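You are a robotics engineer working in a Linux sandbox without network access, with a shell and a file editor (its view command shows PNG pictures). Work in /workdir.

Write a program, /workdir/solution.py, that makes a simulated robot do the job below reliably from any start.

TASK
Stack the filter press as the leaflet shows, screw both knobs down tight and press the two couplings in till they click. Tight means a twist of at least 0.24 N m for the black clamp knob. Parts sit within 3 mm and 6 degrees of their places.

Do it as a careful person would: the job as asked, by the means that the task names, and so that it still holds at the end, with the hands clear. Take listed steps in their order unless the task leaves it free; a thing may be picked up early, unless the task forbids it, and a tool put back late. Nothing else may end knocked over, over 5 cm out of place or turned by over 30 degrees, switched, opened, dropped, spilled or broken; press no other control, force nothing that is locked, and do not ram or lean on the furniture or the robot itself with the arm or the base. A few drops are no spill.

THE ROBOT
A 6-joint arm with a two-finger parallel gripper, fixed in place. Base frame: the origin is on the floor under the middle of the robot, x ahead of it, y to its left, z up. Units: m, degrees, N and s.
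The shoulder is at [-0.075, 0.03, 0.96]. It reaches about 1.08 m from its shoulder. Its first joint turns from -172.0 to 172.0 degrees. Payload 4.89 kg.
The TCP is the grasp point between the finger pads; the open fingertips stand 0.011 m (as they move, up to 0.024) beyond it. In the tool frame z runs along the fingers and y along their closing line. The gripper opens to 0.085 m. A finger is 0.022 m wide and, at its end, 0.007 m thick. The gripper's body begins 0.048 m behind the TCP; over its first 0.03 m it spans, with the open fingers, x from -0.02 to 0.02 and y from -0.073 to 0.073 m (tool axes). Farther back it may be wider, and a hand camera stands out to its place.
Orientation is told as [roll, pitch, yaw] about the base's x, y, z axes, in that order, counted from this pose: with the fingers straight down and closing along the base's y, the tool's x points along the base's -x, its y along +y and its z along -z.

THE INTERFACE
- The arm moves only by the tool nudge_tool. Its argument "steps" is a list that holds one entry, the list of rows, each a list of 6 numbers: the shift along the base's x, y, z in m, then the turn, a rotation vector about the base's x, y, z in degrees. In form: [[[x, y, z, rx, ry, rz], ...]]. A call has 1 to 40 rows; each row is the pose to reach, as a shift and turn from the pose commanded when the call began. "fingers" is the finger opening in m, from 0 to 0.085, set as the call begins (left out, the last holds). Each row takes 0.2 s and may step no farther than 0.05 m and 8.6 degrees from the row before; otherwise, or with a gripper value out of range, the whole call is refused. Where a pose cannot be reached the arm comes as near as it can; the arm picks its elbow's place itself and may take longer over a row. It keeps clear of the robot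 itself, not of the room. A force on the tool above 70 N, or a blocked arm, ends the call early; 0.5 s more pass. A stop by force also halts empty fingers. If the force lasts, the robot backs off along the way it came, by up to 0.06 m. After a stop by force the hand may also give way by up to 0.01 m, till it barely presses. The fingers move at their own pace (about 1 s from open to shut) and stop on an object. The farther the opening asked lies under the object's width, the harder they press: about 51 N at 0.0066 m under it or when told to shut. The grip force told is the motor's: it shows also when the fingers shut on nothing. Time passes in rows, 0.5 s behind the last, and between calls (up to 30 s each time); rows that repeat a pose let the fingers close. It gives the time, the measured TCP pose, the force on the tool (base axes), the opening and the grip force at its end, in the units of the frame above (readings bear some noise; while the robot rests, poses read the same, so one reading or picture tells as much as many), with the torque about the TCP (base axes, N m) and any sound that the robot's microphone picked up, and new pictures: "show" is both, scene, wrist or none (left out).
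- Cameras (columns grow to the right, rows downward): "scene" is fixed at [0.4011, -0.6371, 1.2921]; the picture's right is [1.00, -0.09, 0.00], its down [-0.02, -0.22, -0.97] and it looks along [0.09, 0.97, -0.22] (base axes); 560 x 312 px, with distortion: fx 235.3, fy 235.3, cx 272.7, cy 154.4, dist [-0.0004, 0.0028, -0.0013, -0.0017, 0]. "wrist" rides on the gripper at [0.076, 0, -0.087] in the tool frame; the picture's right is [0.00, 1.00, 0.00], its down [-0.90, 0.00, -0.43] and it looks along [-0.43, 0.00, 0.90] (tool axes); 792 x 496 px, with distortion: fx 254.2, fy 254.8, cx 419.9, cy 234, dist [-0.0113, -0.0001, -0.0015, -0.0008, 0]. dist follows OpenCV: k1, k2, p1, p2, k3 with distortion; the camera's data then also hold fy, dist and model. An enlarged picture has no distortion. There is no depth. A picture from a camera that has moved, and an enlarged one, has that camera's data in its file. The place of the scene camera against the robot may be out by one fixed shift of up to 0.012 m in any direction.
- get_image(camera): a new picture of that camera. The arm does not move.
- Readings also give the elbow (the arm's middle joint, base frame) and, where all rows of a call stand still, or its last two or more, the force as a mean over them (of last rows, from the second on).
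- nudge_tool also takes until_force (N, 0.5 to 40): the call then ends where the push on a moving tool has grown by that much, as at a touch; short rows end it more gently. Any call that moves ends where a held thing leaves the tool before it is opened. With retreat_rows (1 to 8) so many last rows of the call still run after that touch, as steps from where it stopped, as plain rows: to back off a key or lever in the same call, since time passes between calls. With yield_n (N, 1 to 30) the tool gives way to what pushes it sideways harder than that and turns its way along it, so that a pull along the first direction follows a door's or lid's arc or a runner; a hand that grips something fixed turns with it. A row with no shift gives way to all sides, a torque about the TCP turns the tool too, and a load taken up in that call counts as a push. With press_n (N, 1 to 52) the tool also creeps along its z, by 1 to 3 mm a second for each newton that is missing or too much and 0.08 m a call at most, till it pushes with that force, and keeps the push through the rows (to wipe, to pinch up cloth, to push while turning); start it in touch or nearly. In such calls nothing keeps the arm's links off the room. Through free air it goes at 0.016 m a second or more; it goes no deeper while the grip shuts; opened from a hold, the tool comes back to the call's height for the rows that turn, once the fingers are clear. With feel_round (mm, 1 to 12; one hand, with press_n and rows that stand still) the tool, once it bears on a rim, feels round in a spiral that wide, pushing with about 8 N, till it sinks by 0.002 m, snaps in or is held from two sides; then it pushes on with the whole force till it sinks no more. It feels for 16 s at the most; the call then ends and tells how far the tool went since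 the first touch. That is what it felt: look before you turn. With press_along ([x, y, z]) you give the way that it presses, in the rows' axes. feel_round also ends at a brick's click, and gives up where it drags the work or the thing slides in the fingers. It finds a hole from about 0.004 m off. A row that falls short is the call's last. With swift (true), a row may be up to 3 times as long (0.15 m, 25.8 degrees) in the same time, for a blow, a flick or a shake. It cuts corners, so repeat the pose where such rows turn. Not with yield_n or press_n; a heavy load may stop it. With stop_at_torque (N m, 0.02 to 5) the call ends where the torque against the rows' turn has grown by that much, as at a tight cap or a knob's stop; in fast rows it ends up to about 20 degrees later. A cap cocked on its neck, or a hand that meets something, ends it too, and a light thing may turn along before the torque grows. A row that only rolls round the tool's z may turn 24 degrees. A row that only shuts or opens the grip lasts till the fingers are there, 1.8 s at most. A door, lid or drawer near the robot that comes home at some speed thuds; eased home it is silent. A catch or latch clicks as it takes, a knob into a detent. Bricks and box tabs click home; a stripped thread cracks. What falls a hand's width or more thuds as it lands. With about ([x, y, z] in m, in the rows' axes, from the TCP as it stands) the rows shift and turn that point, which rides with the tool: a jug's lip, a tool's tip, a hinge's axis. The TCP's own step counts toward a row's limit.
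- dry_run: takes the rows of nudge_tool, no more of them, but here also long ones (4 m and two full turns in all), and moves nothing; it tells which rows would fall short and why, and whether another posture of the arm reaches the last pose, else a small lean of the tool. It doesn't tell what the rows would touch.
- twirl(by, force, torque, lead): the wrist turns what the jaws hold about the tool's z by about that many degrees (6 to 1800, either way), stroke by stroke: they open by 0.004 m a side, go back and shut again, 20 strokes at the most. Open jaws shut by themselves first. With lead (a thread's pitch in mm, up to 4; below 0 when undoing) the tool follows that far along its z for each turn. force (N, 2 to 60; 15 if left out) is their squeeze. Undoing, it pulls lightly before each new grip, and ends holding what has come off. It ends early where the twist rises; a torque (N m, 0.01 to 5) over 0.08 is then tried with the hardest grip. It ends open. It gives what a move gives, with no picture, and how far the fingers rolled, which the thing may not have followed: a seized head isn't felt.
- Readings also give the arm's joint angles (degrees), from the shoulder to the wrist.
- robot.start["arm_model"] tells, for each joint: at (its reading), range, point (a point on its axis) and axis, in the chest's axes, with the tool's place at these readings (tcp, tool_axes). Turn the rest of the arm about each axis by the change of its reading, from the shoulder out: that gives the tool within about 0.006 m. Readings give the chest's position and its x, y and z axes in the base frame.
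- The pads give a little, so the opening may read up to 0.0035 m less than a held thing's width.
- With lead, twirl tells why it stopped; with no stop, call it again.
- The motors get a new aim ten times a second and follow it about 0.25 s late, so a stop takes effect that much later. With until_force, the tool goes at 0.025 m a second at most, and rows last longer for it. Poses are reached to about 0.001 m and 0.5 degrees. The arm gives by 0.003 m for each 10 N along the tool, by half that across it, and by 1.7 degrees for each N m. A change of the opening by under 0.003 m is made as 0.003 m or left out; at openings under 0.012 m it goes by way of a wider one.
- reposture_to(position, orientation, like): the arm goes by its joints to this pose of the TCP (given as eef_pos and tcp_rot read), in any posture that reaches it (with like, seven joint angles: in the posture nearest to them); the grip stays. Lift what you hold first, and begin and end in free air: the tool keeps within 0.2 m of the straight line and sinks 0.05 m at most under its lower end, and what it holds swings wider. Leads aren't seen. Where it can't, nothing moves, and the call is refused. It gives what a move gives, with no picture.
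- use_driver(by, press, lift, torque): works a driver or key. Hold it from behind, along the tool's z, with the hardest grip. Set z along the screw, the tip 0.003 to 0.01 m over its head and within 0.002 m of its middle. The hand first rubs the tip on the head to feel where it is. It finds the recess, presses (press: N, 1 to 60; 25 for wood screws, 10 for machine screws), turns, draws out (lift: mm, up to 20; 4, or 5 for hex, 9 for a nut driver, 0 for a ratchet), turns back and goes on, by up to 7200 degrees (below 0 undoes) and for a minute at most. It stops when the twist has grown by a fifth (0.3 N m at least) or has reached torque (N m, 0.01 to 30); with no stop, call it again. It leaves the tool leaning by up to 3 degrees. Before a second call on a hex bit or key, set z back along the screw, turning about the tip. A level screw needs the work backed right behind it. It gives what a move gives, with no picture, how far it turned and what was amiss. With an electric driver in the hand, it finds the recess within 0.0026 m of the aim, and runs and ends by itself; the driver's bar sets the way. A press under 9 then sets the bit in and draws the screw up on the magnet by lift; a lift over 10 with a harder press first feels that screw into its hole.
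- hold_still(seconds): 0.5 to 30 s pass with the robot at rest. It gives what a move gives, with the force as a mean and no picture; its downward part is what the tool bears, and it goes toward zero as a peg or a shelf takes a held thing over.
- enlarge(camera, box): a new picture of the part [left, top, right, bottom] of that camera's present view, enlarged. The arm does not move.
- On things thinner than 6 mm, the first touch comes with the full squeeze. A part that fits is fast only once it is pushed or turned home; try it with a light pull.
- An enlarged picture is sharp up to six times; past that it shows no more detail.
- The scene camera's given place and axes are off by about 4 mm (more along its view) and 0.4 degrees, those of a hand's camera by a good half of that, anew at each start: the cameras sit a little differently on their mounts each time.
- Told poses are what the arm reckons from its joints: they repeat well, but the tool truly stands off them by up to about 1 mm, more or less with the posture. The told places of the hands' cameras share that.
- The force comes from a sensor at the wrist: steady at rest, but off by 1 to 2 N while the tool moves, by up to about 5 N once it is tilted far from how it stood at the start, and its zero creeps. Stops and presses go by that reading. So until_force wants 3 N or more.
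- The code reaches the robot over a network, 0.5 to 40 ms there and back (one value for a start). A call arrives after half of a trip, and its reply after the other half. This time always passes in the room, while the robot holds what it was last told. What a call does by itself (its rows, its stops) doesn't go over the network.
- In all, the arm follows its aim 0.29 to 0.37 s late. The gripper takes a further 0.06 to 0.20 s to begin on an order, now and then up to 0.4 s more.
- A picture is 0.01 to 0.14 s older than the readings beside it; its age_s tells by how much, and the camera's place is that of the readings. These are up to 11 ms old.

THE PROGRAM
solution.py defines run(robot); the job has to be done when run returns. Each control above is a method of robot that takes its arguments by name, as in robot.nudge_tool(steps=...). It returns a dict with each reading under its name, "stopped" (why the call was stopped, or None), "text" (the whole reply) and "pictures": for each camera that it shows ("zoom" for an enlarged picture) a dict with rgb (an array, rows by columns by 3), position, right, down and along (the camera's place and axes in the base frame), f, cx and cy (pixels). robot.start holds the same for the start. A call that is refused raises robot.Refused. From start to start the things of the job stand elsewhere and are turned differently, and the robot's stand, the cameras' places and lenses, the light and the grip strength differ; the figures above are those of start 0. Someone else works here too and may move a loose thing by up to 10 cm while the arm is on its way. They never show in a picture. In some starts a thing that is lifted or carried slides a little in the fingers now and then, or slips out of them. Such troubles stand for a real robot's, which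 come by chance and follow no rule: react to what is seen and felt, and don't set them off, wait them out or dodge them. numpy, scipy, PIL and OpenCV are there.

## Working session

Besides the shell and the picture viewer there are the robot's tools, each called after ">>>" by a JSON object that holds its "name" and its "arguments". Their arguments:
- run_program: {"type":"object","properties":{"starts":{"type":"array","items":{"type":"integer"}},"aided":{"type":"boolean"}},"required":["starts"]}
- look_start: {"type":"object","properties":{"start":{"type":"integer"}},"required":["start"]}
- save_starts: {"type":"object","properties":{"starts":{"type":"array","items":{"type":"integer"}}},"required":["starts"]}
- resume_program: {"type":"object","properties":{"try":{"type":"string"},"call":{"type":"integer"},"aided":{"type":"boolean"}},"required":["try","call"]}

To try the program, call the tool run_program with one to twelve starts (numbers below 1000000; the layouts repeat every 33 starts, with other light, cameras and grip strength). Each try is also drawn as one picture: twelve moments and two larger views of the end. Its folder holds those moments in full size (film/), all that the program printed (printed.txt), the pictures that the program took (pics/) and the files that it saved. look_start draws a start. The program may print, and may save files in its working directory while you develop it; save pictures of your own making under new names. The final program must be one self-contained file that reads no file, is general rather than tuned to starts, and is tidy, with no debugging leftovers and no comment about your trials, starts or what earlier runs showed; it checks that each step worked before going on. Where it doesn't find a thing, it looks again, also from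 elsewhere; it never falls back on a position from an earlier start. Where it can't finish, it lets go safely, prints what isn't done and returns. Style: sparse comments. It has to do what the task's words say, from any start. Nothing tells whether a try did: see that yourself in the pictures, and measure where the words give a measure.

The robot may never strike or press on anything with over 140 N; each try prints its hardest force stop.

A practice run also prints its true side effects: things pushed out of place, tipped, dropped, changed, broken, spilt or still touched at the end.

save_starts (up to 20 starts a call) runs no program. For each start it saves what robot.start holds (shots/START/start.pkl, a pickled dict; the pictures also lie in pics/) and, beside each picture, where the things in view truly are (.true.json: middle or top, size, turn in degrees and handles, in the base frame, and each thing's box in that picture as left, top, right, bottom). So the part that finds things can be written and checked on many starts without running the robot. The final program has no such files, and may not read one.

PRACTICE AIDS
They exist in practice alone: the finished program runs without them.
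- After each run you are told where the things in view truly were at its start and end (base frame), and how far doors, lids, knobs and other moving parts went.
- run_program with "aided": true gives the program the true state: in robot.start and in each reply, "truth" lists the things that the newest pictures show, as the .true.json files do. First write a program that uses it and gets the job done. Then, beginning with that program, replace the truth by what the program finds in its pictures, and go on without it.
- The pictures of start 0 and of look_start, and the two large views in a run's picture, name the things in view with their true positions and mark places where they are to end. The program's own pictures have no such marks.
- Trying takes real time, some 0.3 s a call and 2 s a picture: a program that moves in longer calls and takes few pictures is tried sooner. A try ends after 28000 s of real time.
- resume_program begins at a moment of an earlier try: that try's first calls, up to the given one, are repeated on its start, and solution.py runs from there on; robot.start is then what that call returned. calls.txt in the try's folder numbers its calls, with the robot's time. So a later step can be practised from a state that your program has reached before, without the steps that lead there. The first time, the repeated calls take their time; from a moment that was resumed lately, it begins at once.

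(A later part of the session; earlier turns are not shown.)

```bash
cd /workdir; cat src/a_geometry.py src/b_parts.py
```

```text
"""Assembles the filter press: the stack, two sleeves, two knobs and two couplings."""
from copy import copy
from dataclasses import dataclass
from functools import lru_cache
from itertools import islice, product
from operator import attrgetter

import cv2
import numpy as np
from scipy import ndimage
from scipy.spatial.transform import Rotation

MM = 1e-3
DEG = np.pi / 180
UP = np.array([0.0, 0.0, 1.0])
inv, norm = np.linalg.inv, np.linalg.norm


class Trouble(Exception):
    """A step went wrong; it may be tried again."""


# ---------------------------------------------------------------- geometry

def heading(angle):
    return np.array([np.cos(angle), np.sin(angle), 0.0])


def bearing(vector):
    return np.arctan2(vector[1], vector[0])


def wrap(angle, period=2 * np.pi):
    return (angle + period / 2) % period - period / 2


def frame(origin=(0, 0, 0), turn=(0, 0, 0)):
    pose = np.eye(4)
    pose[:3, :3] = cv2.Rodrigues(np.array(turn, float))[0]
    pose[:3, 3] = origin
    return pose


def turn_between(a, b):
    return Rotation.from_matrix(b[:3, :3] @ a[:3, :3].T).as_rotvec()


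def nudged(pose, shift=(0, 0, 0), turn=(0, 0, 0)):
    """The pose shifted and turned about its own origin, in base axes."""
    return frame(pose[:3, 3] + shift, turn) @ frame(-pose[:3, 3]) @ pose


def apply(pose, points):
    return np.asarray(points) @ pose[:3, :3].T + pose[:3, 3]


def tool_pose(position, azimuth, lean=0.0):
    """The camera stands out towards azimuth; the fingers lean that way from straight down."""
    return frame(position, azimuth * UP) @ frame(turn=(0, -lean, 0)) @ np.diag([1.0, -1, -1, 1])


def circle(radius, x=0, y=0, corners=32):
    angle = np.arange(corners) * 2 * np.pi / corners
    return np.c_[x + radius * np.cos(angle), y + radius * np.sin(angle)]


def rectangle(x0, x1, y0, y1):
    return np.array([[x0, y0], [x1, y0], [x1, y1], [x0, y1]], float)


def hull(outline):
    return outline[cv2.convexHull(np.float32(outline), returnPoints=False)[:, 0]]


def trace(outline, height, step):
    """Evenly spaced points and tangents along a closed outline."""
    sides = np.roll(outline, -1, 0) - outline
    lengths = norm(sides, axis=1)
    ends = np.cumsum(lengths)
    count = max(12, int(ends[-1] / step))
    way = (np.arange(count) + 0.5) * ends[-1] / count
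    side = np.searchsorted(ends, way)
    tangents = sides[side] / lengths[side, None]
    points = outline[side] + (way - ends[side] + lengths[side])[:, None] * tangents
    return np.c_[points, np.full(count, height)], np.c_[tangents, np.zeros(count)]


class Solid:
    """Prisms (outline, bottom, top) along z with flat marks (outline, height) on them, in mm."""

    def __init__(self, prisms, marks=(), step=2.0):
        self.step = step * MM
        self.prisms, self.faces = [], []
        for outline, bottom, top in prisms:
            corners = hull(outline) * MM
            sides = np.roll(corners, -1, 0) - corners
            normals = np.c_[sides[:, 1], -sides[:, 0]] / norm(sides, axis=1)[:, None]
            distances = (normals * corners).sum(1)
            notches = (distances - outline * MM @ normals.T).min(1).max()
            walls = np.c_[normals, np.zeros(len(sides)), notches - distances]
            self.prisms.append((corners, bottom * MM, top * MM))
            self.faces.append(np.r_[walls, [[0, 0, -1, bottom * MM], [0, 0, 1, -top * MM]]])
        rims = [(outline, z) for outline, *ends in prisms for z in ends] + list(marks)
        self.rims = [trace(outline * MM, z * MM, self.step) for outline, z in rims]
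        self.cloud = np.vstack([points for points, _ in self.rims])

    def hides(self, points, eye):
        hidden = np.zeros(len(points), bool)
        for faces in self.faces:
            a = points @ faces[:, :3].T + faces[:, 3] + 0.2 * MM
            b = faces[:, :3] @ eye + faces[:, 3] + 0.2 * MM
            crossing = a / np.where(a == b, 1e-12, a - b)
            enter = np.where(a > 0, np.where(b > 0, 2, crossing), 0).max(1)
            leave = np.where((a <= 0) & (b > 0), crossing, 1).min(1)
            hidden |= enter < leave
        return hidden

    def edges(self, eye):
        """Points and tangents of the edges that show from eye."""
        pieces = list(self.rims)
        for (corners, bottom, top), faces in zip(self.prisms, self.faces):
            facing = faces[:-2, :3] @ eye + faces[:-2, 3] > 0
            heights = np.arange(bottom + self.step / 2, top, self.step)
            upright = np.tile(UP, (len(heights), 1))
            for corner in corners[facing != np.roll(facing, 1)]:
                pieces.append((np.r_[corner, 0] + heights[:, None] * UP, upright))
        points, tangents = map(np.vstack, zip(*pieces))
        shown = ~self.hides(points, eye)
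        return points[shown], tangents[shown]


# ---------------------------------------------------------------- the parts

# Bounds on log red/green, log blue/green and log green, each less that of the bench top.
COLOURS = {
    'bench': ((-0.07, -0.07, -1.2), (0.07, 0.07, 0.6)),
    'blue': ((-2.0, 0.33, -2.0), (0.15, 2.0, 1.0)),
    'yellow': ((0.08, -4.0, -1.0), (0.6, -0.55, 1.0)),
    'brown': ((0.27, -0.52, -1.0), (0.62, -0.16, 0.6)),
    'red': ((0.55, -0.3, -3.0), (4.0, 0.5, 0.5)),
    'pink': ((0.26, -0.15, -3.0), (4.0, 0.4, 1.0)),
    'green': ((-3.0, -1.5, -2.0), (-0.14, -0.14, 0.6)),
    'white': ((0.05, -0.02, -0.2), (0.25, 0.22, 2.0)),
    'steel': ((0.05, -0.02, -0.7), (0.25, 0.22, 2.0)),
    'black': ((0.06, -0.03, -4.0), (0.26, 0.22, -0.25)),
    'jet': ((-0.05, -0.3, -4.0), (0.42, 0.22, -0.9)),
    'brass': ((0.12, -1.2, -1.1), (0.45, -0.2, 0.6)),
}
ROD_Y, ROD_TOP, PLATEN_TOP, SOCKET_X, SOCKET_TOP = 45, 154, 36, -60, 32    # mm
STEM, WINDOW, RACK_TOP = 12, 22, 14
PLATE = hull(np.r_[rectangle(-20, 20, -28, 28), circle(11, ROD_Y), circle(11, -ROD_Y)])
STAR = circle(1, corners=24) * np.tile([[18.0], [15.6]], (12, 1))


@dataclass(eq=False)
class Kind:
    name: str
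    form: str
    solid: Solid
    probes: list     # (colour, points) that tell it from its look-alikes
    rests: list      # ways to lie on the bench: pose, height of its outline, range of its turn
    height: float = 0.0
    width: float = 0.0
    match: float = 0.55    # the share of its edges that has to show

    @property
    def tilt(self):
        """How far its axis is from upright when it lies as it should."""
        return np.arccos(self.rests[0][0][2, 2])


def spots(outline, z):
    return np.c_[outline, np.full(len(outline), z)] * MM


def lying(radius, length):
    pose = frame((-length / 2 * MM, 0, radius * MM), (0, 90 * DEG, 0))
    return [(frame(turn=yaw * UP) @ pose, radius * MM, 180 * DEG) for yaw in (0, np.pi)]


def plate(name, colour, height, middle=None, rings=()):
    holes = [circle(4.8, ROD_Y), circle(4.8, -ROD_Y)] + [circle(r) for r in rings]
    solid = Solid([(PLATE, 0, height)], [(hole, height) for hole in holes], 2.5)
    face = np.r_[circle(4, 31, corners=6), circle(4, -31, corners=6)]
    probes = [(colour, spots(face, height))]
    if middle:
        probes.append((middle, spots(circle(10.5, corners=8), height)))
    rests = [(frame(), height * MM, 180 * DEG)]
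    return Kind(name, 'plate', solid, probes, rests, height * MM, 56 * MM)


def coupling(name, colour):
    barbs = [(circle(5), z) for z in (34, 38, 42)]
    solid = Solid([(circle(4.5), 0.3, STEM), (circle(8), STEM + 0.2, 29.5), (circle(4.2), 29.5, 46)],
                  barbs + [(circle(2.7), 46)], 1.2)
    probes = [(colour, spots(circle(6.5, corners=8), 24)), (colour, spots(circle(3.4, corners=6), 40))]
    return Kind(name, 'coupling', solid, probes, lying(8, 42), 46 * MM, 16 * MM, 0.48)


def press_part(prisms, marks=()):
    foot = [(rectangle(-74.5, 50, -84, 84), 0, 12), (circle(10.5, SOCKET_X), 12, SOCKET_TOP)]
    solid = Solid(foot + prisms, [(circle(5.6, SOCKET_X), SOCKET_TOP), *marks], 3.0)
    probes = [('steel', spots(np.r_[circle(12, -40, 60, 6), circle(12, -40, -60, 6)], 12))]
    return Kind('press', 'press', solid, probes, [(frame(), 12 * MM, 180 * DEG)], width=120 * MM)


BLUE = plate('blue plate', 'blue', 10)
YELLOW = plate('yellow frame', 'yellow', 10, rings=[WINDOW])
WHITE_PAD = plate('white pad', 'white', 4, 'white')
BLACK_PAD = plate('black pad', 'black', 4, 'black')
BROWN_PAD = plate('brown pad', 'brown', 4, 'brown')
HEAD = plate('head plate', 'steel', 14, 'pink', rings=[5, 9, 12])
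SLEEVE = Kind('sleeve', 'sleeve', Solid([(circle(8.8), 0, 22)], [(circle(4.4), z) for z in (0, 22)], 1.2),
              [('white', spots(circle(7, corners=8), 20.5))],
              [(frame(), 22 * MM, 1 * DEG)], 22 * MM, 18 * MM)
KNOB = Kind('knob', 'knob',
            Solid([(circle(10), 0, 8), (STAR, 8, 21)], [(circle(4.5), z) for z in (0, 21)], 1.5),
            [('black', spots(circle(10, corners=8), 18))],
            [(frame(), 21 * MM, 30 * DEG)], 21 * MM, 35 * MM)
GREEN = coupling('green coupling', 'green')
RED = coupling('red coupling', 'red')
BASE = press_part([])
PRESS = press_part([(PLATE[:, ::-1], 12, PLATEN_TOP), (circle(4, 0, ROD_Y), PLATEN_TOP, ROD_TOP),
                    (circle(4, 0, -ROD_Y), PLATEN_TOP, ROD_TOP)], [(circle(3.85), PLATEN_TOP)])
LEAFLET = Kind('leaflet', 'leaflet', Solid([(rectangle(0, 300, -210, 210), 0, 3)], step=10),
               [('steel', spots(rectangle(8, 110, -195, 195), 3))],
               [(frame((0, 0, 2 * MM), (0, -60 * DEG, 0)), 3 * MM, 120 * DEG)], width=420 * MM)

PADS = [WHITE_PAD, BLACK_PAD, BROWN_PAD]
STACK = [BLUE, WHITE_PAD, YELLOW, BLUE, BLACK_PAD, YELLOW, BLUE, BROWN_PAD, YELLOW, HEAD]
RECIPE = STACK + [SLEEVE, SLEEVE, KNOB, KNOB, GREEN, RED]


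def seat_in_press(step):
    kind = RECIPE[step]
    level = PLATEN_TOP * MM + sum(part.height for part in STACK[:step])
    if kind.form == 'plate':
        return frame(level * UP, 90 * DEG * UP)
    if kind is GREEN:
        return frame(np.array([SOCKET_X, 0, SOCKET_TOP - STEM]) * MM)
    if kind is RED:
        return frame((level - STEM * MM) * UP)
    return frame((0, (-1) ** step * ROD_Y * MM, level + SLEEVE.height * (kind is KNOB)))


@dataclass(eq=False)
class Thing:
    kind: Kind
    pose: np.ndarray
    quality: float = 0.0

    @property
    def cloud(self):
        return apply(self.pose, self.kind.solid.cloud)

    @property
    def middle(self):
        return apply(self.pose, self.kind.height / 2 * UP)

    @property
    def tilt(self):
        return np.arccos(np.clip(self.pose[2, 2], -1, 1))

    @property
    def askew(self):
        return abs(self.tilt - self.kind.tilt)

    def turned(self, turn):
        return self.carried(frame(self.middle, turn) @ frame(-self.middle))

    def tilted_to(self, tilt):
        return self.turned((tilt - self.tilt) * heading(bearing(self.pose[:3, 2]) + 90 * DEG))

    def settled(self, floor, play=6 * MM):
        """Laid squarely on a face or side, and on the floor, as far as it nearly lies so."""
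        square = np.round(self.tilt / (90 * DEG)) * 90 * DEG
        near = abs(self.tilt - square) < (4 if self.kind.form == 'plate' else 14) * DEG
        thing = self.tilted_to(square) if near else self
        lift = thing.cloud[:, 2].min() - floor
        return thing.carried(frame(-lift * UP)) if lift < play else thing

    def carried(self, pose):
        return Thing(self.kind, pose @ self.pose, self.quality)

    def same_as(self, other, tolerance):
        if norm(self.middle - other.middle) > tolerance:
            return False
        gaps = norm(self.cloud[::8, None] - other.cloud, axis=2).min(1)
        return gaps.max() < tolerance + self.kind.solid.step / 2

    def overlaps(self, other):
        core = np.vstack([self.middle + share * (self.cloud - self.middle) for share in (0.2, 0.45, 0.65)])
        core = core[norm(core - self.middle, axis=1) > WINDOW * MM * (self.kind is YELLOW)]
        local = apply(inv(other.pose), core)
        return any((local @ faces[:, :3].T + faces[:, 3] < -0.7 * MM).all(1).any()
                   for faces in other.kind.solid.faces)

    def hides(self, points, eye):
        back = inv(self.pose)
        return self.kind.solid.hides(apply(back, points), apply(back, eye))
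```

```bash
cd /workdir; cat src/c_vision.py
```

```text
# ---------------------------------------------------------------- vision

def fingertip(opening):
    """How far the fingertips stand beyond the TCP."""
    return np.sqrt(0.0575 ** 2 - (opening / 2 - 0.0055) ** 2) - 0.033


class View:
    """A picture of the hand camera; mount is the camera's pose in tool axes."""

    def __init__(self, picture, tool, opening, mount):
        self.tool, self.opening, self.load = tool, opening, []
        self.focal = np.array([picture['f'], picture.get('fy', picture['f'])])
        self.centre = np.array([picture['cx'], picture['cy']]) - 0.5
        self.distortion = picture.get('dist', np.zeros(5))
        self.remount(mount)
        self.image = cv2.GaussianBlur(np.float32(picture['rgb']), (0, 0), 0.8)
        self.size = np.array(self.image.shape[1::-1])
        self.tone = self.bench_tone()

    def remount(self, mount):
        self.camera = self.tool @ mount
        self.eye = self.camera[:3, 3]

    def in_tool_axes(self):
        view = copy(self)
        view.tool, view.load = frame(), []
        view.remount(inv(self.tool) @ self.camera)
        return view

    @staticmethod
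    def tones(rgb):
        red, green, blue = np.moveaxis(np.log(rgb + 4), -1, 0)
        return np.stack([red - green, blue - green, green], -1)

    def bench_tone(self):
        """The bench top is the largest pale green area."""
        tones = self.tones(cv2.blur(self.image, (4, 4))[:self.size[1] * 6 // 10:4, ::4]).reshape(-1, 3)
        pale = tones[(np.abs(tones[:, :2] + 0.1) < 0.2).all(1) & (tones[:, 2] > 3.8)]
        if len(pale) < 100:
            return np.median(tones, 0)
        tone = np.median(pale[np.argsort(pale[:, 0] + pale[:, 1])[:len(pale) // 6]], 0)
        for _ in range(4):
            distance = norm(pale[:, :2] - tone[:2], axis=1)
            tone = np.median(pale[distance <= max(0.05, distance.min())], 0)
        return tone

    def project(self, points):
        local = (points - self.eye) @ self.camera[:3, :3]
        depth = np.maximum(local[..., 2], 0.01)
        x, y = np.clip(local[..., 0] / depth, -2, 2), np.clip(local[..., 1] / depth, -2, 2)
        k1, k2, p1, p2, k3 = self.distortion
        r2 = x * x + y * y
        k = 1 + r2 * (k1 + r2 * (k2 + r2 * k3))
        bent = [x * k + 2 * p1 * x * y + p2 * (r2 + 2 * x * x),
                y * k + 2 * p2 * x * y + p1 * (r2 + 2 * y * y)]
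        return np.stack(bent, -1) * self.focal + self.centre

    def sees(self, points, blockers=()):
        pixels = self.project(points)
        seen = ((pixels > 3) & (pixels < self.size - 4)).all(-1)
        seen &= (points - self.eye) @ self.camera[:3, 2] > 0.03
        back, tip = inv(self.tool), fingertip(self.opening)
        eye, local = apply(back, self.eye), apply(back, points)
        for x in (12 * MM, 0, -12 * MM):
            part = (eye[0] - x) / np.maximum(eye[0] - local[..., 0], 1e-6)
            y, z = (eye[i] + part * (local[..., i] - eye[i]) for i in (1, 2))
            beside = np.abs(y) - self.opening / 2
            finger = (beside > -1 * MM) & (beside < 16 * MM + 0.8 * (tip - z)) & (z < tip + 2 * MM)
            seen &= ~((part < 1) & (finger | (z < np.minimum(np.abs(y) / 2 - 44 * MM, -30 * MM))))
        for blocker in [*self.load, *blockers]:
            seen[seen] = ~blocker.hides(points[seen], self.eye)
        return seen

    def sample(self, pixels):
        count = pixels.size // 2
        grid = np.resize(np.float32(pixels), (count // 256 + 1, 256, 2))
        colours = cv2.remap(self.image, grid, None, cv2.INTER_LINEAR, None, cv2.BORDER_REPLICATE)
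        return colours.reshape(-1, 3)[:count].reshape(*pixels.shape[:-1], 3)

    def is_colour(self, colour, points, shaded=False):
        tones = self.tones(self.sample(self.project(points))) - self.tone
        low, high = COLOURS[colour]
        return ((tones > low) & (tones < high))[..., :2 if shaded else 3].all(-1)

    def edge_offsets(self, points, tangents, reach):
        """How far the nearest edge lies from each point, and the way in which that counts."""
        pixels = self.project(points)
        slopes = np.stack([self.project(points + axis) - pixels for axis in np.eye(3) * 1e-5], -1)
        along = np.einsum('nij,nj->ni', slopes, tangents)
        along /= norm(along, axis=1)[:, None] + 1e-12
        across = along[:, ::-1] * [1, -1]
        way = np.einsum('nij,ni->nj', slopes, across) / 1e-5
        scale = norm(way, axis=1) + 1e-9
        span = np.clip(reach * np.median(scale), 1.5, 30)
        steps = np.arange(-int(2 * span) - 3, int(2 * span) + 4) / 2
        line = pixels[:, None] + steps[:, None] * across[:, None]
        profile = sum(self.sample(line + k * along[:, None]) for k in (-1.2, 0, 1.2)) / 3
        slope = norm(profile[:, 2:] - profile[:, :-2], axis=2)
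        before, here, after, steps = slope[:, :-2], slope[:, 1:-1], slope[:, 2:], steps[2:-2]
        merit = np.sqrt(here) * np.exp(-(steps / span) ** 2)
        merit *= (here >= after) & (here > before) & (here > 4)
        best = np.arange(len(points)), merit.argmax(1)
        bend = np.minimum(before[best] - 2 * here[best] + after[best], -1e-6)
        offsets = steps[best[1]] + 0.25 * (before[best] - after[best]) / bend
        noise = np.hypot(0.15 * MM, 0.45 / scale)
        return np.where(merit[best] > 0, offsets / scale, 1.0), way / scale[:, None], noise


FLAT = np.array([20 * MM, 20 * MM, 0, 0, 0, 20 * DEG])
LEVEL = np.array([20 * MM, 20 * MM, 10 * MM, 0, 0, 20 * DEG])
FREE = np.array([8 * MM, 8 * MM, 8 * MM, 15 * DEG, 15 * DEG, 15 * DEG])
HELD = np.array([5 * MM, 1 * MM, 5 * MM, 1 * DEG, 8 * DEG, 1.5 * DEG])
QUALITY = attrgetter('quality')


def fit(thing, views, slack, reach=3 * MM, blockers=(), mount=None):
    """Moves the thing's edges onto those in the views; a given mount is adjusted with it."""
    pose, total = thing.pose, np.zeros(12)
    slack = np.r_[slack, np.repeat([6 * MM, 0.6 * DEG], 3) * (mount is not None)]
    free = slack > 0
    for reach in np.geomspace(reach, 0.8 * MM, 4 + 2 * int(reach > 5 * MM)):
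        rows, offsets, noises = [], [], []
        for view in views:
            points, tangents = thing.kind.solid.edges(apply(inv(pose), view.eye))
            points, tangents = apply(pose, points), tangents @ pose[:3, :3].T
            seen = view.sees(points, blockers)
            if seen.sum() < 0.25 * len(seen):
                continue
            points, axes = points[seen], view.camera[:3, :3]
            offset, way, noise = view.edge_offsets(points, tangents[seen], reach)
            rows.append(np.c_[way, np.cross(points - pose[:3, 3], way),
                              -way @ axes, -np.cross(points - view.eye, way) @ axes])
            offsets.append(offset)
            noises.append(noise)
        if not rows:
            return Thing(thing.kind, thing.pose)
        noise = np.concatenate(noises)
        rows, offset = np.vstack(rows)[:, free] / noise[:, None], np.concatenate(offsets) / noise
        prior, change = 9 / slack[free] ** 2, np.zeros(12)
        for i in range(7):
            width = np.maximum(1.5, reach * 0.7 ** i / noise)
            weighted = rows.T / (1 + ((offset - rows @ change[free]) / width) ** 2) ** 2
            change[free] = np.linalg.solve(weighted @ rows + np.diag(prior),
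                                           weighted @ offset - prior * total[free])
        total += change
        pose = nudged(pose, change[:3], change[3:6])
        if mount is not None:
            mount[:] = mount @ frame(change[6:9], change[9:])
            for view in views:
                view.remount(mount)
    return Thing(thing.kind, pose, np.mean(np.abs(offset - rows @ change[free]) < 1.8))


def coloured_right(thing, views, blockers=(), shaded=False):
    if thing.kind is KNOB and thing.askew > 20 * DEG:
        return True    # its brass boss may cover the black
    for colour, points in thing.kind.probes:
        points = apply(thing.pose, points)
        votes = np.concatenate([view.is_colour(colour, points, shaded)[view.sees(points, blockers)]
                                for view in views])
        if len(votes) < len(points) / 2 or votes.mean() < 0.55:
            return False
    return True


def level_grid(low, high, level, cell):
    x, y = np.meshgrid(np.arange(low[0], high[0], cell), np.arange(low[1], high[1], cell),
                       indexing='ij')
    return np.stack([x, y, np.full(x.shape, level)], -1)


def patches(view, kind, centre, half, level, blockers):
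    """The areas near centre that have the kind's colour and are not too broad for it."""
    grid = level_grid(centre - half, centre + half, level, 3 * MM)
    mask = np.uint8(view.is_colour(kind.probes[0][0], grid))
    broad = np.ones((int(2.2 * kind.width / (3 * MM)) | 1,) * 2)
    mask = cv2.morphologyEx(mask, cv2.MORPH_TOPHAT, broad, borderValue=0)
    mask = ndimage.binary_opening(mask, np.ones((2, 2)))
    mask &= norm(grid - view.eye, axis=-1) < 2.6 * (view.eye[2] - level)
    mask[mask] = view.sees(grid[mask], blockers)
    labels, _ = ndimage.label(mask, np.ones((3, 3)))
    areas = [grid[box][labels[box] == i + 1] for i, box in enumerate(ndimage.find_objects(labels))]
    return [area for area in areas if len(area) * (3 * MM) ** 2 > 0.1 * kind.width ** 2]


def edge_field(view, grid):
    """The direction of edges as a doubled angle, so that their sign does not count."""
    image = view.sample(view.project(grid))
    field = ((cv2.Sobel(image, -1, 0, 1) + 1j * cv2.Sobel(image, -1, 1, 0)) ** 2).sum(-1)
    field *= view.sees(grid) / (np.abs(field) + 60 ** 2)
    return cv2.GaussianBlur(np.float32(np.dstack([field.real, field.imag])), (0, 0), 0.8)


def search(view, kind, centre, half, floor, blockers=()):
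    """Likely poses of a kind near centre: its outline is slid over the areas of its colour."""
    found = []
    for rest, level, span in kind.rests:
        points, tangents = kind.solid.edges(apply(inv(rest), 3 * UP))
        points, tangents = apply(rest, points), tangents @ rest[:3, :3].T
        near = (np.abs(points[:, 2] - level - 4 * MM) < 5 * MM) & (np.abs(tangents[:, 2]) < 0.5)
        radius = norm(points[near, :2], axis=1).max()
        cell = np.clip(radius / 22, 1 * MM, 3.5 * MM)
        margin = int(radius / cell) + 2
        yaws = bearing(centre) + np.arange(-span / 2, span / 2, 2.4 * cell / radius)
        templates = np.zeros((len(yaws), 2 * margin + 1, 2 * margin + 1, 2), np.float32)
        for template, yaw in zip(templates, yaws):
            at = np.round(apply(frame(turn=yaw * UP), points[near])[:, :2] / cell).astype(int)
            twice = 2 * (bearing(tangents[near].T) + yaw)
            np.add.at(template, tuple(at.T + margin), -np.c_[np.cos(twice), np.sin(twice)] / len(at))
        for area in patches(view, kind, centre, half, floor + level, blockers):
            border = (margin + 6) * cell
            grid = level_grid(area.min(0) - border, area.max(0) + border, floor + level, cell)
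            field = edge_field(view, grid)
            scores = [cv2.matchTemplate(field, template, cv2.TM_CCORR) for template in templates]
            best, turn = np.max(scores, 0), np.argmax(scores, 0)
            peaks = (best == ndimage.maximum_filter(best, max(5, margin // 2))) & (best > 0.14)
            for i, j in np.argwhere(peaks):
                place = grid[i + margin, j + margin] - level * UP
                found.append(Thing(kind, frame(place, yaws[turn[i, j]] * UP) @ rest, best[i, j]))
    found.sort(key=QUALITY, reverse=True)
    return list(islice((thing for thing in found if coloured_right(thing, [view], blockers)), 6))


def recognise(kind, count, views, centre, half, floor, blockers=(), lifts=(0, 13 * MM)):
    """Up to count things of a kind near centre, on the floor or lifted off it."""
    guesses = [(guess, view.eye) for view in views
               for guess in search(view, kind, centre, half, floor + np.mean(lifts), blockers)]
    tried, found, slack = [], [], LEVEL if len(views) > 1 else FLAT
    for guess, eye in sorted(guesses, key=lambda pair: -pair[0].quality):
        ray = guess.middle - eye
        for lift in lifts:
            start = Thing(kind, nudged(guess.pose, ray / ray[2] * (lift - np.mean(lifts))))
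            if any(start.same_as(other, 3 * MM) for other in tried):
                continue
            thing = fit(start, views, slack, 4 * MM + 2 * kind.solid.step, blockers)
            tried += [start, thing]
            play = 4 * MM + kind.solid.step
            resting = -play < thing.cloud[:, 2].min() - floor < max(lifts) + play
            if thing.quality > kind.match and resting and coloured_right(thing, views, blockers):
                rivals = [old for old in found if norm((old.middle - thing.middle)[:2]) < 0.9 * kind.width]
                if all(old.quality < thing.quality for old in rivals):
                    found = [old for old in found if old not in rivals] + [thing]
        if sum(thing.quality > 0.82 for thing in found) >= count:
            break
    return sorted(found, key=QUALITY, reverse=True)[:count]


def tumble(guess, views, floor, known, margin):
    """The best fit that is found by tilting a guess every way, or None."""
    kind, fits = guess.kind, []
    tilts = (45, 90, 135, 175) if kind is KNOB else (90,) if kind is SLEEVE else (18, 36)
    turns = [0 * UP] + [tilt * DEG * heading(way * 45 * DEG) for tilt in tilts for way in range(8)]
    for _ in range(1 + 2 * (kind in (SLEEVE, KNOB))):
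        if kind in (SLEEVE, KNOB):
            middle = np.mean([thing.middle for thing in fits[-4:] or [guess]], 0)
            guess = Thing(kind, frame(middle - kind.height / 2 * UP))
        starts = [guess.turned(turn) for turn in turns]
        starts = [start.carried(frame(max(0, floor - start.cloud[:, 2].min()) * UP)) for start in starts]
        fits = sorted(fits + [fit(start, views, FREE, 8 * MM, known) for start in starts], key=QUALITY)
        if fits[-1].quality < 0.4 or fits[-1].quality > 0.7:
            break
    fits = [fit(thing, views, FREE, 3 * MM, known) for thing in fits[-4:]]
    return max((thing for thing in fits
                if thing.quality > kind.match + margin and thing.cloud[:, 2].min() > floor - 4 * MM
                and coloured_right(thing, views, known, shaded=True) and not any(map(thing.overlaps, known))),
               key=QUALITY, default=None)


def lumps(kind, views, centre, floor, known):
    """Places where all views agree on a spot of a sleeve's or knob's colours and size, best first."""
    colours, cell = ('jet', 'brass') if kind is KNOB else ('white',), 4 * MM
    grids, merits = [], []
    for lift in np.arange(0.01, 0.18, 0.007):
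        grid = level_grid(centre - 0.55, centre + 0.55, floor + lift, cell)
        near = norm((grid - centre)[..., :2], axis=-1) < (0.8 if lift < 0.045 else 0.14)
        hits = np.any([[view.is_colour(colour, grid[near]) for view in views] for colour in colours], 0)
        near[near] = twice = hits.sum(0) > 1
        seen = np.array([view.sees(grid[near], known) for view in views])
        share = np.zeros(near.shape, np.float32)
        share[near] = ((hits[:, twice] & seen).sum(0) / (seen.sum(0) + 0.7)) ** 2
        inner, outer = (cv2.GaussianBlur(share, (0, 0), k * kind.width / cell) for k in (0.25, 0.7))
        grids.append(grid)
        merits.append((inner - 1.2 * outer) * (1 - 2 * lift - norm(grid - centre, axis=-1) / 2))
    merits = np.array(merits)
    peaks = merits == np.maximum(ndimage.maximum_filter(merits, 7), 0.03)
    places = np.array(grids)[peaks][np.argsort(-merits[peaks])]
    return [Thing(kind, frame(place - kind.height / 2 * UP)) for place in places]


def outlines(kind, views, centre, floor, known):
    """Poses at any height on which the views' outline searches agree, best first."""
    guesses = [guess for view, lift in product(views, np.arange(0, 0.17, 0.012))
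               for guess in search(view, kind, centre, 0.55 if lift < 0.03 else 0.14, floor + lift, known)]
    middles = np.reshape([guess.middle for guess in guesses], (-1, 3))
    near = np.exp(-(norm(middles[:, None] - middles, axis=2) / (8 * MM)) ** 2)
    support = near @ [guess.quality for guess in guesses]
    for _ in guesses:
        best = support.argmax()
        support *= 1 - near[best] ** 0.2
        yield guesses[best]


def rummage(kind, views, centre, floor, known):
    """Rough matches for a part that lies tilted, overturned or on top of something."""
    guesses = (lumps if kind in (SLEEVE, KNOB) else outlines)(kind, views, centre, floor, known)
    guesses = (guess for guess in guesses if not any(guess.same_as(other, 12 * MM) for other in known))
    return filter(None, (tumble(guess, views, floor, known, 0.02) for guess in islice(guesses, 12)))
```

```bash
cd /workdir; cat src/d_arm.py src/e_plan.py
```

```text
# ---------------------------------------------------------------- the arm

WIDE_OPEN = 0.085


def box_skin(low, high, step):
    axes = [np.linspace(a, b, int(np.ceil(abs(b - a) / step)) + 1) for a, b in zip(low, high)]
    points = np.stack(np.meshgrid(*axes, indexing='ij'), -1).reshape(-1, 3)
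    return points[((points == low) | (points == high)).any(1)]


@lru_cache(maxsize=None)
def hand_cloud(opening):
    """Points on the hand in tool axes; opening in whole mm."""
    side, tip = opening / 2, fingertip(opening * MM) / MM
    half = np.r_[box_skin((-11, side, tip - 7), (11, side + 7.5, tip), 4),
                 box_skin((-11, side, tip - 40), (11, side + 14, tip - 7), 5),
                 box_skin((-20, side, -60), (20, side + 33, tip - 40), 7),
                 box_skin((-21, 0, -102), (21, 64 + opening / 7, -50), 7)]
    barrel = [spots(circle(41, corners=36), z) / MM for z in range(-210, -99, 10)]
    camera = box_skin((38, -18, -125), (103, 18, -78), 7)
    counterweight = box_skin((-57, -22, -122), (-28, 22, -81), 7)
    return np.vstack([half, half * [1, -1, 1], camera, counterweight, *barrel]) * MM


BOWL = np.vstack([spots(circle(50 * np.sin(a), corners=n), -50 * np.cos(a))
                  for a, n in ((0, 1), (0.45, 6), (0.9, 12), (1.45, 16))])


class Arm:
    LOW = np.array([-165, -11, 9, -60, 15, -172]) * DEG
    HIGH = np.array([165, 108, 154, 265, 165, 172]) * DEG

    def __init__(self, robot):
        model = robot.start['arm_model']
        point, axis = np.array(model['point']), np.array(model['axis'])
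        self.robot, self.reply = robot, robot.start
        self.hub = np.array(robot.start['chest position']) + point[0]
        self.upper = norm(np.cross(point[3] - point[1], axis[1]))
        self.fore = norm(np.cross(point[4] - point[3], axis[1]))
        self.side = (point[5] - point[0]) @ axis[1]
        self.wrist = abs((point[6] - point[5]) @ axis[5])
        self.hand = (model['tcp'] - point[5]) @ axis[6]
        self.aim = self.pose
        picture = robot.start['pictures']['wrist']
        axes = Rotation.from_matrix(np.c_[picture['right'], picture['down'], picture['along']])
        self.mount = inv(self.pose) @ frame(picture['position'], axes.as_rotvec())

    @property
    def pose(self):
        turn = Rotation.from_euler('xyz', self.reply['tcp_rot'], degrees=True).as_rotvec()
        return frame(self.reply['eef_pos'], turn) @ np.diag([-1.0, 1, -1, 1])

    @property
    def opening(self):
        return self.reply['opening']

    @property
    def force(self):
        return np.array(self.reply['ft_force'])

    @property
    def clicked(self):
        return any(line.startswith('heard') and ('snap' in line or 'click' in line)
                   for line in self.reply['text'].splitlines())

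    def joints(self, pose):
        x, y, z, position = pose[:3].T
        w = position - self.hand * z - self.hub
        swing = bearing(w) - np.arcsin(min(1, self.side / norm(w[:2])))
        out, across = heading(swing), heading(swing + np.pi / 2)
        link = np.cross(z, across)
        link /= norm(link) + 1e-12
        v = w - self.wrist * link
        bend = ((v @ out) ** 2 + v[2] ** 2 - self.upper ** 2 - self.fore ** 2)
        elbow = np.arccos(np.clip(bend / (2 * self.upper * self.fore), -1, 1))
        shoulder = np.arctan2(v @ out, v[2]) - np.arctan2(self.fore * np.sin(elbow),
                                                          self.upper + self.fore * np.cos(elbow))
        return np.array([swing, shoulder, elbow, shoulder + elbow + np.arctan2(link[2], link @ out),
                         np.arccos(z @ across), np.arctan2(link @ y, -link @ x)])

    def reaches(self, pose):
        joints = self.joints(pose)
        return (joints > self.LOW).all() and (joints < self.HIGH).all()

    def links(self, joints):
        """The tool's pose and points along the forearm and wrist."""
        out, across = heading(joints[0]), heading(joints[0] + np.pi / 2)
        pitches = np.cumsum([joints[1], joints[2], np.pi / 2 - joints[3]])
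        upper, fore, link = (np.sin(a) * out + np.cos(a) * UP for a in pitches)
        z = np.cos(joints[4]) * across + np.sin(joints[4]) * np.cross(across, link)
        x = frame(turn=joints[5] * z)[:3, :3] @ -link
        first = self.hub + self.upper * upper + self.fore * fore
        second = first + self.side * across
        third = second + self.wrist * link
        pose = np.eye(4)
        pose[:3] = np.c_[x, np.cross(z, x), z, third + self.hand * z]
        spans = [(first - 0.25 * fore, first, 14), (first - 0.02 * across, second, 9),
                 (second - 0.02 * link, third, 7), (third - 0.02 * z, third + 0.04 * z, 4)]
        return pose, np.vstack([np.linspace(*span) for span in spans])

    def body(self, pose, opening):
        bones = self.links(self.joints(pose))[1]
        return np.r_[apply(pose, hand_cloud(round(opening / MM))),
                     (bones[:, None] + BOWL).reshape(-1, 3)]

    def sweep(self, start, goal, step=0.04):
        """The poses passed when every joint turns evenly."""
        a, b = self.joints(start), self.joints(goal)
        count = int(norm(goal[:3, 3] - start[:3, 3]) / step + np.abs(b - a).max() / (12 * DEG)) + 1
        while True:
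            poses = [self.links(q)[0] for q in np.linspace(a, b, count + 1)]
            worst = max(max(norm(q[:3, 3] - p[:3, 3]) / step, norm(turn_between(p, q)) / (7.5 * DEG))
                        for p, q in zip(poses, poses[1:]))
            if worst <= 1:
                return poses[1:]
            count = int(count * worst) + 1

    def send(self, poses, **options):
        """Moves through the poses; tells whether a touch that was asked for ended the move."""
        poses = list(poses) + poses[-1:]
        while poses:
            turns = [turn_between(self.aim, pose) / DEG for pose in poses[:40]]
            count = next((i for i, turn in enumerate(turns) if norm(turn) > 160), len(turns))
            rows = [[*(pose[:3, 3] - self.aim[:3, 3]).tolist(), *turn.tolist()]
                    for pose, turn in zip(poses[:count], turns)]
            self.reply = self.robot.nudge_tool(steps=[rows], **options)
            self.aim, poses = poses[count - 1], poses[count:]
            stopped = self.reply['stopped']
            short = 'out of reach' in self.reply['text']
            if stopped or short or 'press_n' in options:
                self.aim = self.pose
            felt = stopped and 'feel_round' in options and 'left the tool' not in stopped
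            if felt or stopped and 'as much as was asked' in stopped:
                return True
            if stopped or short:
                raise Trouble(stopped or 'a pose was out of reach')
        return False

    def follow(self, stations):
        poses = []
        for start, goal in zip([self.aim] + stations, stations):
            if not np.allclose(start, goal):
                poses += self.sweep(start, goal) + [goal]
        self.send(poses or [self.aim])

    def line(self, goal, step=0.03, **options):
        shift, turn = goal[:3, 3] - self.aim[:3, 3], turn_between(self.aim, goal)
        count = int(max(norm(shift) / step, norm(turn) / (7.5 * DEG))) + 1
        parts = np.arange(1, count + 1) / count
        return self.send([nudged(self.aim, t * shift, t * turn) for t in parts], **options)

    def rise(self, height, step=0.03, **options):
        return self.line(nudged(self.aim, height * UP), step, **options)

    def steer(self, goal, step=0.03, **options):
        """Goes to goal, making up for how far the tool stands off its aim."""
        pose = self.pose
        aim = nudged(self.aim, goal[:3, 3] - pose[:3, 3], turn_between(pose, goal))
        return self.line(aim, step, **options)

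    def fingers(self, opening):
        self.send([self.aim] * 3, fingers=float(opening))

    def look(self):
        picture = self.robot.get_image(camera='wrist')['pictures']['wrist']
        return View(picture, self.pose, self.opening, self.mount)

    def zoom(self, view, points):
        """An enlarged picture of these points, or the view itself if that gains little."""
        pixels = np.clip(view.project(points), 0, view.size)
        scale = max(1 / 5.5, 1.15 * (np.ptp(pixels, axis=0) / view.size).max())
        if scale > 0.8:
            return view
        middle, size = (pixels.min(0) + pixels.max(0)) / 2, scale * view.size
        corner = np.clip(middle - size / 2, 0, view.size - size)
        box = np.round(np.r_[corner, corner + size]).astype(int).tolist()
        picture = self.robot.enlarge(camera='wrist', box=box)['pictures']['zoom']
        zoom = View(picture, self.pose, self.opening, self.mount)
        zoom.load, zoom.tone = view.load, view.tone
        return zoom


# ---------------------------------------------------------------- room to move

class Ground:
    """A height map of all that stands on the bench and is not a known thing."""
    CELL = 2 * MM

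    def __init__(self, centre, floor):
        self.low, self.floor = centre[:2] - 0.7, floor
        self.heights = np.zeros((699, 699), np.float32)
        self.racks = np.zeros(self.heights.shape, bool)
        self.fixtures = None   # the first map, which shows what a fallen part may hide later

    def fence(self, views, hub):
        """Takes all that lies beyond the robot and the bench top in view for a wall."""
        grid = level_grid(self.low, self.low + 1.4, self.floor, 5 * self.CELL)
        bench = np.any([view.sees(grid) & view.is_colour('bench', grid) for view in views], 0)
        bench = ndimage.binary_opening(bench, iterations=2)
        self.heights[:] = 1
        self.fill(self.heights, np.r_[grid[bench][:, :2], circle(0.3, *hub[:2])], 0.03)
        return self

    def carve(self, views, things, hub):
        """A point is free if the bench top shows behind it in some view."""
        coarse = level_grid(self.low + 2 * MM, self.low + 1.398, self.floor, 3 * self.CELL)
        heights = np.full(coarse.shape[:2], 0.45, np.float32)
        for height in np.arange(0, 0.16, 0.012):
            for view in views:
                open_ = heights > height
                points = coarse[open_] + height * UP
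                free = view.sees(points) & view.is_colour('bench', points)
                heights[open_] = np.where(free, height, heights[open_])
        heights = np.minimum(heights, np.maximum(0.02, 2 * norm((coarse - hub)[..., :2], axis=-1) - 0.9))
        self.heights = np.kron(cv2.medianBlur(np.float32(heights), 3), np.ones((3, 3), np.float32))
        for thing in things:
            cloud = thing.cloud
            margin = 14 * MM + min(cloud[:, 2].max() - self.floor, 20 * MM)
            near = np.zeros(self.heights.shape, np.uint8)
            self.fill(near, cloud, 1)
            near = cv2.dilate(near, self.disc(margin)) > 0
            if thing.kind in PADS and cloud[:, 2].min() - self.floor > 6 * MM:
                self.racks |= near & (self.heights > 0)
            self.heights[near] = 0
        self.heights[self.racks] = 0.1 * MM
        if self.fixtures is None:
            self.fixtures = np.where(self.racks, np.float32(RACK_TOP * MM), self.heights)

    def cells(self, points):
        cells = np.round((points[..., :2] - self.low) / self.CELL).astype(int)
        return tuple(np.clip(cells, 0, len(self.heights) - 1).T)

    def disc(self, radius):
        return cv2.getStructuringElement(cv2.MORPH_ELLIPSE, (2 * round(radius / self.CELL) + 1,) * 2)

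    def fill(self, image, points, value):
        corners = hull(16 * (points[:, 1::-1] - self.low[::-1]) / self.CELL)
        cv2.fillConvexPoly(image, np.int32(np.round(corners)), value, shift=4)


class Room:
    """The ground with known things on it, widened by several margins."""
    MARGINS = (14 * MM, 8 * MM, 4 * MM, 2 * MM, 0.9 * MM)

    def __init__(self, ground, things, wary=False):
        self.ground, self.heights = ground, np.maximum(ground.heights, ground.fixtures if wary else 0)
        for thing in things:
            axis = thing.pose[:3, 2]
            for corners, bottom, top in thing.kind.solid.prisms:
                points = apply(thing.pose, np.r_[spots(corners / MM, bottom / MM),
                                                 spots(corners / MM, top / MM)])
                inside = np.zeros(self.heights.shape, np.uint8)
                ground.fill(inside, points, 1)
                cells = np.nonzero(inside)
                height = np.full(len(cells[0]), points[:, 2].max())
                if axis[2] > 0.2:
                    offsets = np.c_[cells] * ground.CELL + ground.low - points[-1, :2]
                    height = np.minimum(height, points[-1, 2] - offsets @ axis[:2] / axis[2])
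                self.heights[cells] = np.maximum(self.heights[cells], height - ground.floor)
        self.layers = [ground.floor - 3 * MM
                       + cv2.dilate(self.heights + (self.heights > 0) * np.float32(3 * MM + margin / 2),
                                    ground.disc(margin)) for margin in self.MARGINS]

    def clearance(self, points):
        cells = self.ground.cells(points)
        return next((margin for margin, layer in zip(self.MARGINS, self.layers)
                     if (points[:, 2] > layer[cells]).all()), 0.0)

    def open_places(self, radius):
        free = cv2.distanceTransform(np.uint8(self.heights == 0), cv2.DIST_L2, 5)
        cells = np.argwhere(free[::12, ::12] * self.ground.CELL > radius) * 12
        return np.c_[cells * self.ground.CELL + self.ground.low, np.full(len(cells), self.ground.floor)]


def lifted(arm, pose, level):
    """The way from a pose up to a level: straight up as far as that goes, then drawing in."""
    way = [pose]
    while way[0][2, 3] < level - 1 * MM:
        higher = nudged(way[0], min(0.02, level - way[0][2, 3]) * UP)
        if not arm.reaches(higher):
            break
        way[0] = higher
    outward = heading(bearing(pose[:3, 3] - arm.hub))
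    outward *= np.sign(0.7 - norm((pose[:3, 3] - arm.hub)[:2]))
    for shift in np.arange(0.02, 0.2, 0.02) if way[0][2, 3] < level - 1 * MM else ():
        drawn_in = nudged(pose, (level - pose[2, 3]) * UP + shift * outward)
        if arm.reaches(drawn_in):
            return way + [drawn_in]
    return way


def plan_route(arm, room, start, goal, opening, load):
    """The lowest clear way across, from straight above start to straight above goal."""
    def clearance(pose):
        return room.clearance(np.r_[arm.body(pose, opening), apply(pose, load)])

    def clear(stations, margin):
        return all(clearance(pose) >= margin for a, b in zip(stations, stations[1:])
                   for pose in arm.sweep(a, b, 0.008))

    lowest = max(start[2, 3], goal[2, 3])
    levels = np.r_[lowest, np.arange(lowest + 0.03, room.ground.floor + 0.42, 0.03)]
    for margin, level in product(Room.MARGINS, levels):
        up, down = lifted(arm, start, level), lifted(arm, goal, level)[::-1]
        if (clear([up[-1], down[0]], margin) and clear(up, min(margin, clearance(start)))
                and clear(down, min(margin, clearance(goal)))):
            return up + down + [goal]
    raise Trouble('there is no clear way for the arm')


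# ---------------------------------------------------------------- grasps

LEANS = np.arange(-37.5, 53, 3.75) * DEG


@dataclass
class Grasp:
    pose: np.ndarray
    up: np.ndarray   # the side from which the hand comes
    width: float
    opening: float
    height: float    # of the fingertips over the part's underside
    direct: bool     # the part can go into the press as it is then held
    cost: float


def plate_holds(thing, lift):
    """Ways to take a plate: point, azimuth, width, fingertip height, range of direct leans, cost."""
    kind, middle = thing.kind, thing.middle
    shallow = 0.0 if kind in PADS else 1.5 * MM
    deep = np.clip(1.5 * MM - lift, -9 * MM, shallow)
    direct = (0, 15 * DEG if kind in PADS else 0)
    for height in np.linspace(deep, shallow, 1 + int((shallow - deep) / (4 * MM))):
        cost = 700 * (height - deep)
        for axis in bearing(thing.pose[:3, 0]) + np.array([0, np.pi]):
            yield middle, axis, kind.width, height, direct, cost
            for side in (-1, 1):
                across = axis + side * 31.2 * DEG
                for shift in (0, -8 * MM, 8 * MM):
                    point = middle + shift * heading(across)
                    yield point, across, 68.6 * MM, height, None, cost + 2.5 + 100 * abs(shift)
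                if kind is YELLOW:
                    end = middle + 38 * MM * heading(axis)
                    yield end, axis + side * 90 * DEG, 36 * MM, height, None, cost + 5


def round_holds(thing):
    """The same for a sleeve, knob or coupling."""
    kind, middle, proper = thing.kind, thing.middle, thing.askew < 10 * DEG
    slant, axis = np.arccos(min(1, abs(thing.pose[2, 2]))), bearing(thing.pose[:3, 2])
    if slant > 10 * DEG:
        if proper:
            yield apply(thing.pose, 0.54 * kind.height * UP), axis + np.pi, kind.width, 1.5 * MM, (45 * DEG,) * 2, 0
        heights = (1.5 * MM, 8 * MM) if kind is KNOB else (1.5 * MM,)
        for azimuth, shift, height in product((axis, axis + np.pi), (0, -6 * MM, 6 * MM), heights):
            yield middle + shift * heading(axis), azimuth, kind.width, height, None, 300 * (abs(shift) + height)
    if slant > 70 * DEG:
        for azimuth, shift in product((axis - 90 * DEG, axis + 90 * DEG), (0, -6 * MM, 6 * MM)):
            yield middle + shift * heading(azimuth), azimuth, kind.height, 1.5 * MM, None, 4 + 300 * abs(shift)
    if slant < 20 * DEG:
        height = 0.36 * kind.height if thing.pose[2, 2] > 0 else 1.5 * MM
        for i in range(24):
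            on_a_point = kind is KNOB and i % 2 == 0
            azimuth, cost = bearing(thing.pose[:3, 0]) + i * 15 * DEG, 4 * on_a_point + slant / (5 * DEG)
            yield middle, azimuth, kind.width, height, (0, 0) if proper else None, cost


def resting_lean(held, tilt):
    """The hand's lean that brings a held part nearest to a tilt, and by how much it falls short."""
    leans = np.arange(LEANS[0], LEANS[-1] + 3 * DEG, 0.5 * DEG)
    upward = held.pose[0, 2] * np.sin(leans) - held.pose[2, 2] * np.cos(leans)
    errors = np.abs(np.arccos(np.clip(upward, -1, 1)) - tilt)
    best = np.argmin(errors + 0.02 * np.abs(leans))
    return leans[best], errors[best]


def plan_grasp(arm, room, thing, direct_only=False, failed=()):
    """The best grasp that the arm reaches without touching anything else, or None."""
    kind, options = thing.kind, []
    level = thing.tilted_to(0) if kind.form == 'plate' else thing
    tilt, underside = thing.pose @ inv(level.pose), level.cloud[:, 2].min()
    holds = plate_holds(level, underside - room.ground.floor) if kind.form == 'plate' else round_holds(level)
    for (point, azimuth, width, height, leans, cost), lean in product(holds, LEANS):
        direct = leans is not None and leans[0] - DEG < lean < leans[1] + DEG
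        if direct_only and not direct:
            continue
        tip = fingertip(width)
        back = tip - 11 * MM * min(1, abs(np.tan(lean)))
        position = point - back * np.sin(lean) * heading(azimuth)
        position[2] = underside + height + tip * np.cos(lean) + 11 * MM * abs(np.sin(lean))
        pose = tilt @ tool_pose(position, azimuth, lean)
        if arm.reaches(pose) and arm.reaches(nudged(pose, 0.05 * UP)):
            left_askew = resting_lean(thing.carried(inv(pose)), kind.tilt)[1]
            cost += 8 * (left_askew > max(9 * DEG, thing.askew - 83 * DEG))
            _, _, elbow, _, _, roll = arm.joints(pose)
            cost += abs(lean) / (15 * DEG) + abs(roll) / 8 + max(0, 25 * DEG - elbow) * 5
            cost += 12 * (not direct) + 3 * (lean < -31 * DEG)
            cost += 8 * sum(norm(other[:3, 3] - pose[:3, 3]) < 8 * MM
                            and norm(turn_between(other, pose)) < 12 * DEG for other in failed)
            for gap, squeeze in ((16 * MM, 0), (8 * MM, 2)):
                opening = min(width + gap, WIDE_OPEN)
                options.append(Grasp(pose, tilt[:3, 2], width, opening, height, direct, cost + squeeze))
    best = None
    for grasp in sorted(options, key=lambda grasp: grasp.cost):
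        if best and best.cost <= grasp.cost:
            break
        clearance = room.clearance(arm.body(grasp.pose, grasp.opening))
        if clearance:
            grasp.cost += 0.03 / clearance - 2
            if best is None or grasp.cost < best.cost:
                best = grasp
    return best


def plan_rest(arm, room, held, near):
    """The hand's pose over a free place from which the held part can be taken well, and that place."""
    kind = held.kind
    proper = resting_lean(held, kind.tilt)[1] < 30 * DEG
    tilt = kind.tilt if proper else 90 * DEG
    hand = tool_pose((0, 0, 0), 0, resting_lean(held, tilt)[0])
    part = held.carried(hand).tilted_to(tilt)
    foot = frame(-np.r_[part.middle[:2], part.cloud[:, 2].min()])
    hand, part = foot @ hand, part.carried(foot)
    drop = max(0, 1 * MM - apply(hand, hand_cloud(round(arm.opening / MM)))[:, 2].min())
    options = []
    for place in room.open_places(norm(part.cloud[:, :2], axis=1).max() + 0.035):
        radius = norm((place - arm.hub)[:2])
        if 0.48 < radius < 0.86:
            options.append((norm(place - near[:3, 3]) + 2 * max(0, radius - 0.78), *place))
    for _, *place in sorted(options)[:120]:
        moves = [frame(place, yaw * UP) for yaw in np.arange(0, 360, 20) * DEG]
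        for move in sorted(moves, key=lambda move: norm(turn_between(near, move @ hand))):
            tool = nudged(move @ hand, drop * UP)
            if (arm.reaches(tool) and arm.reaches(nudged(tool, 0.05 * UP))
                    and abs(arm.joints(tool)[5]) < 165 * DEG
                    and room.clearance(arm.body(tool, arm.opening)) >= 14 * MM):
                again = plan_grasp(arm, room, part.carried(move), direct_only=proper)
                if again and again.cost < (4 if proper else 17):
                    return tool, part.carried(move)
    raise Trouble(f'there is no free place for the {kind.name}')
```

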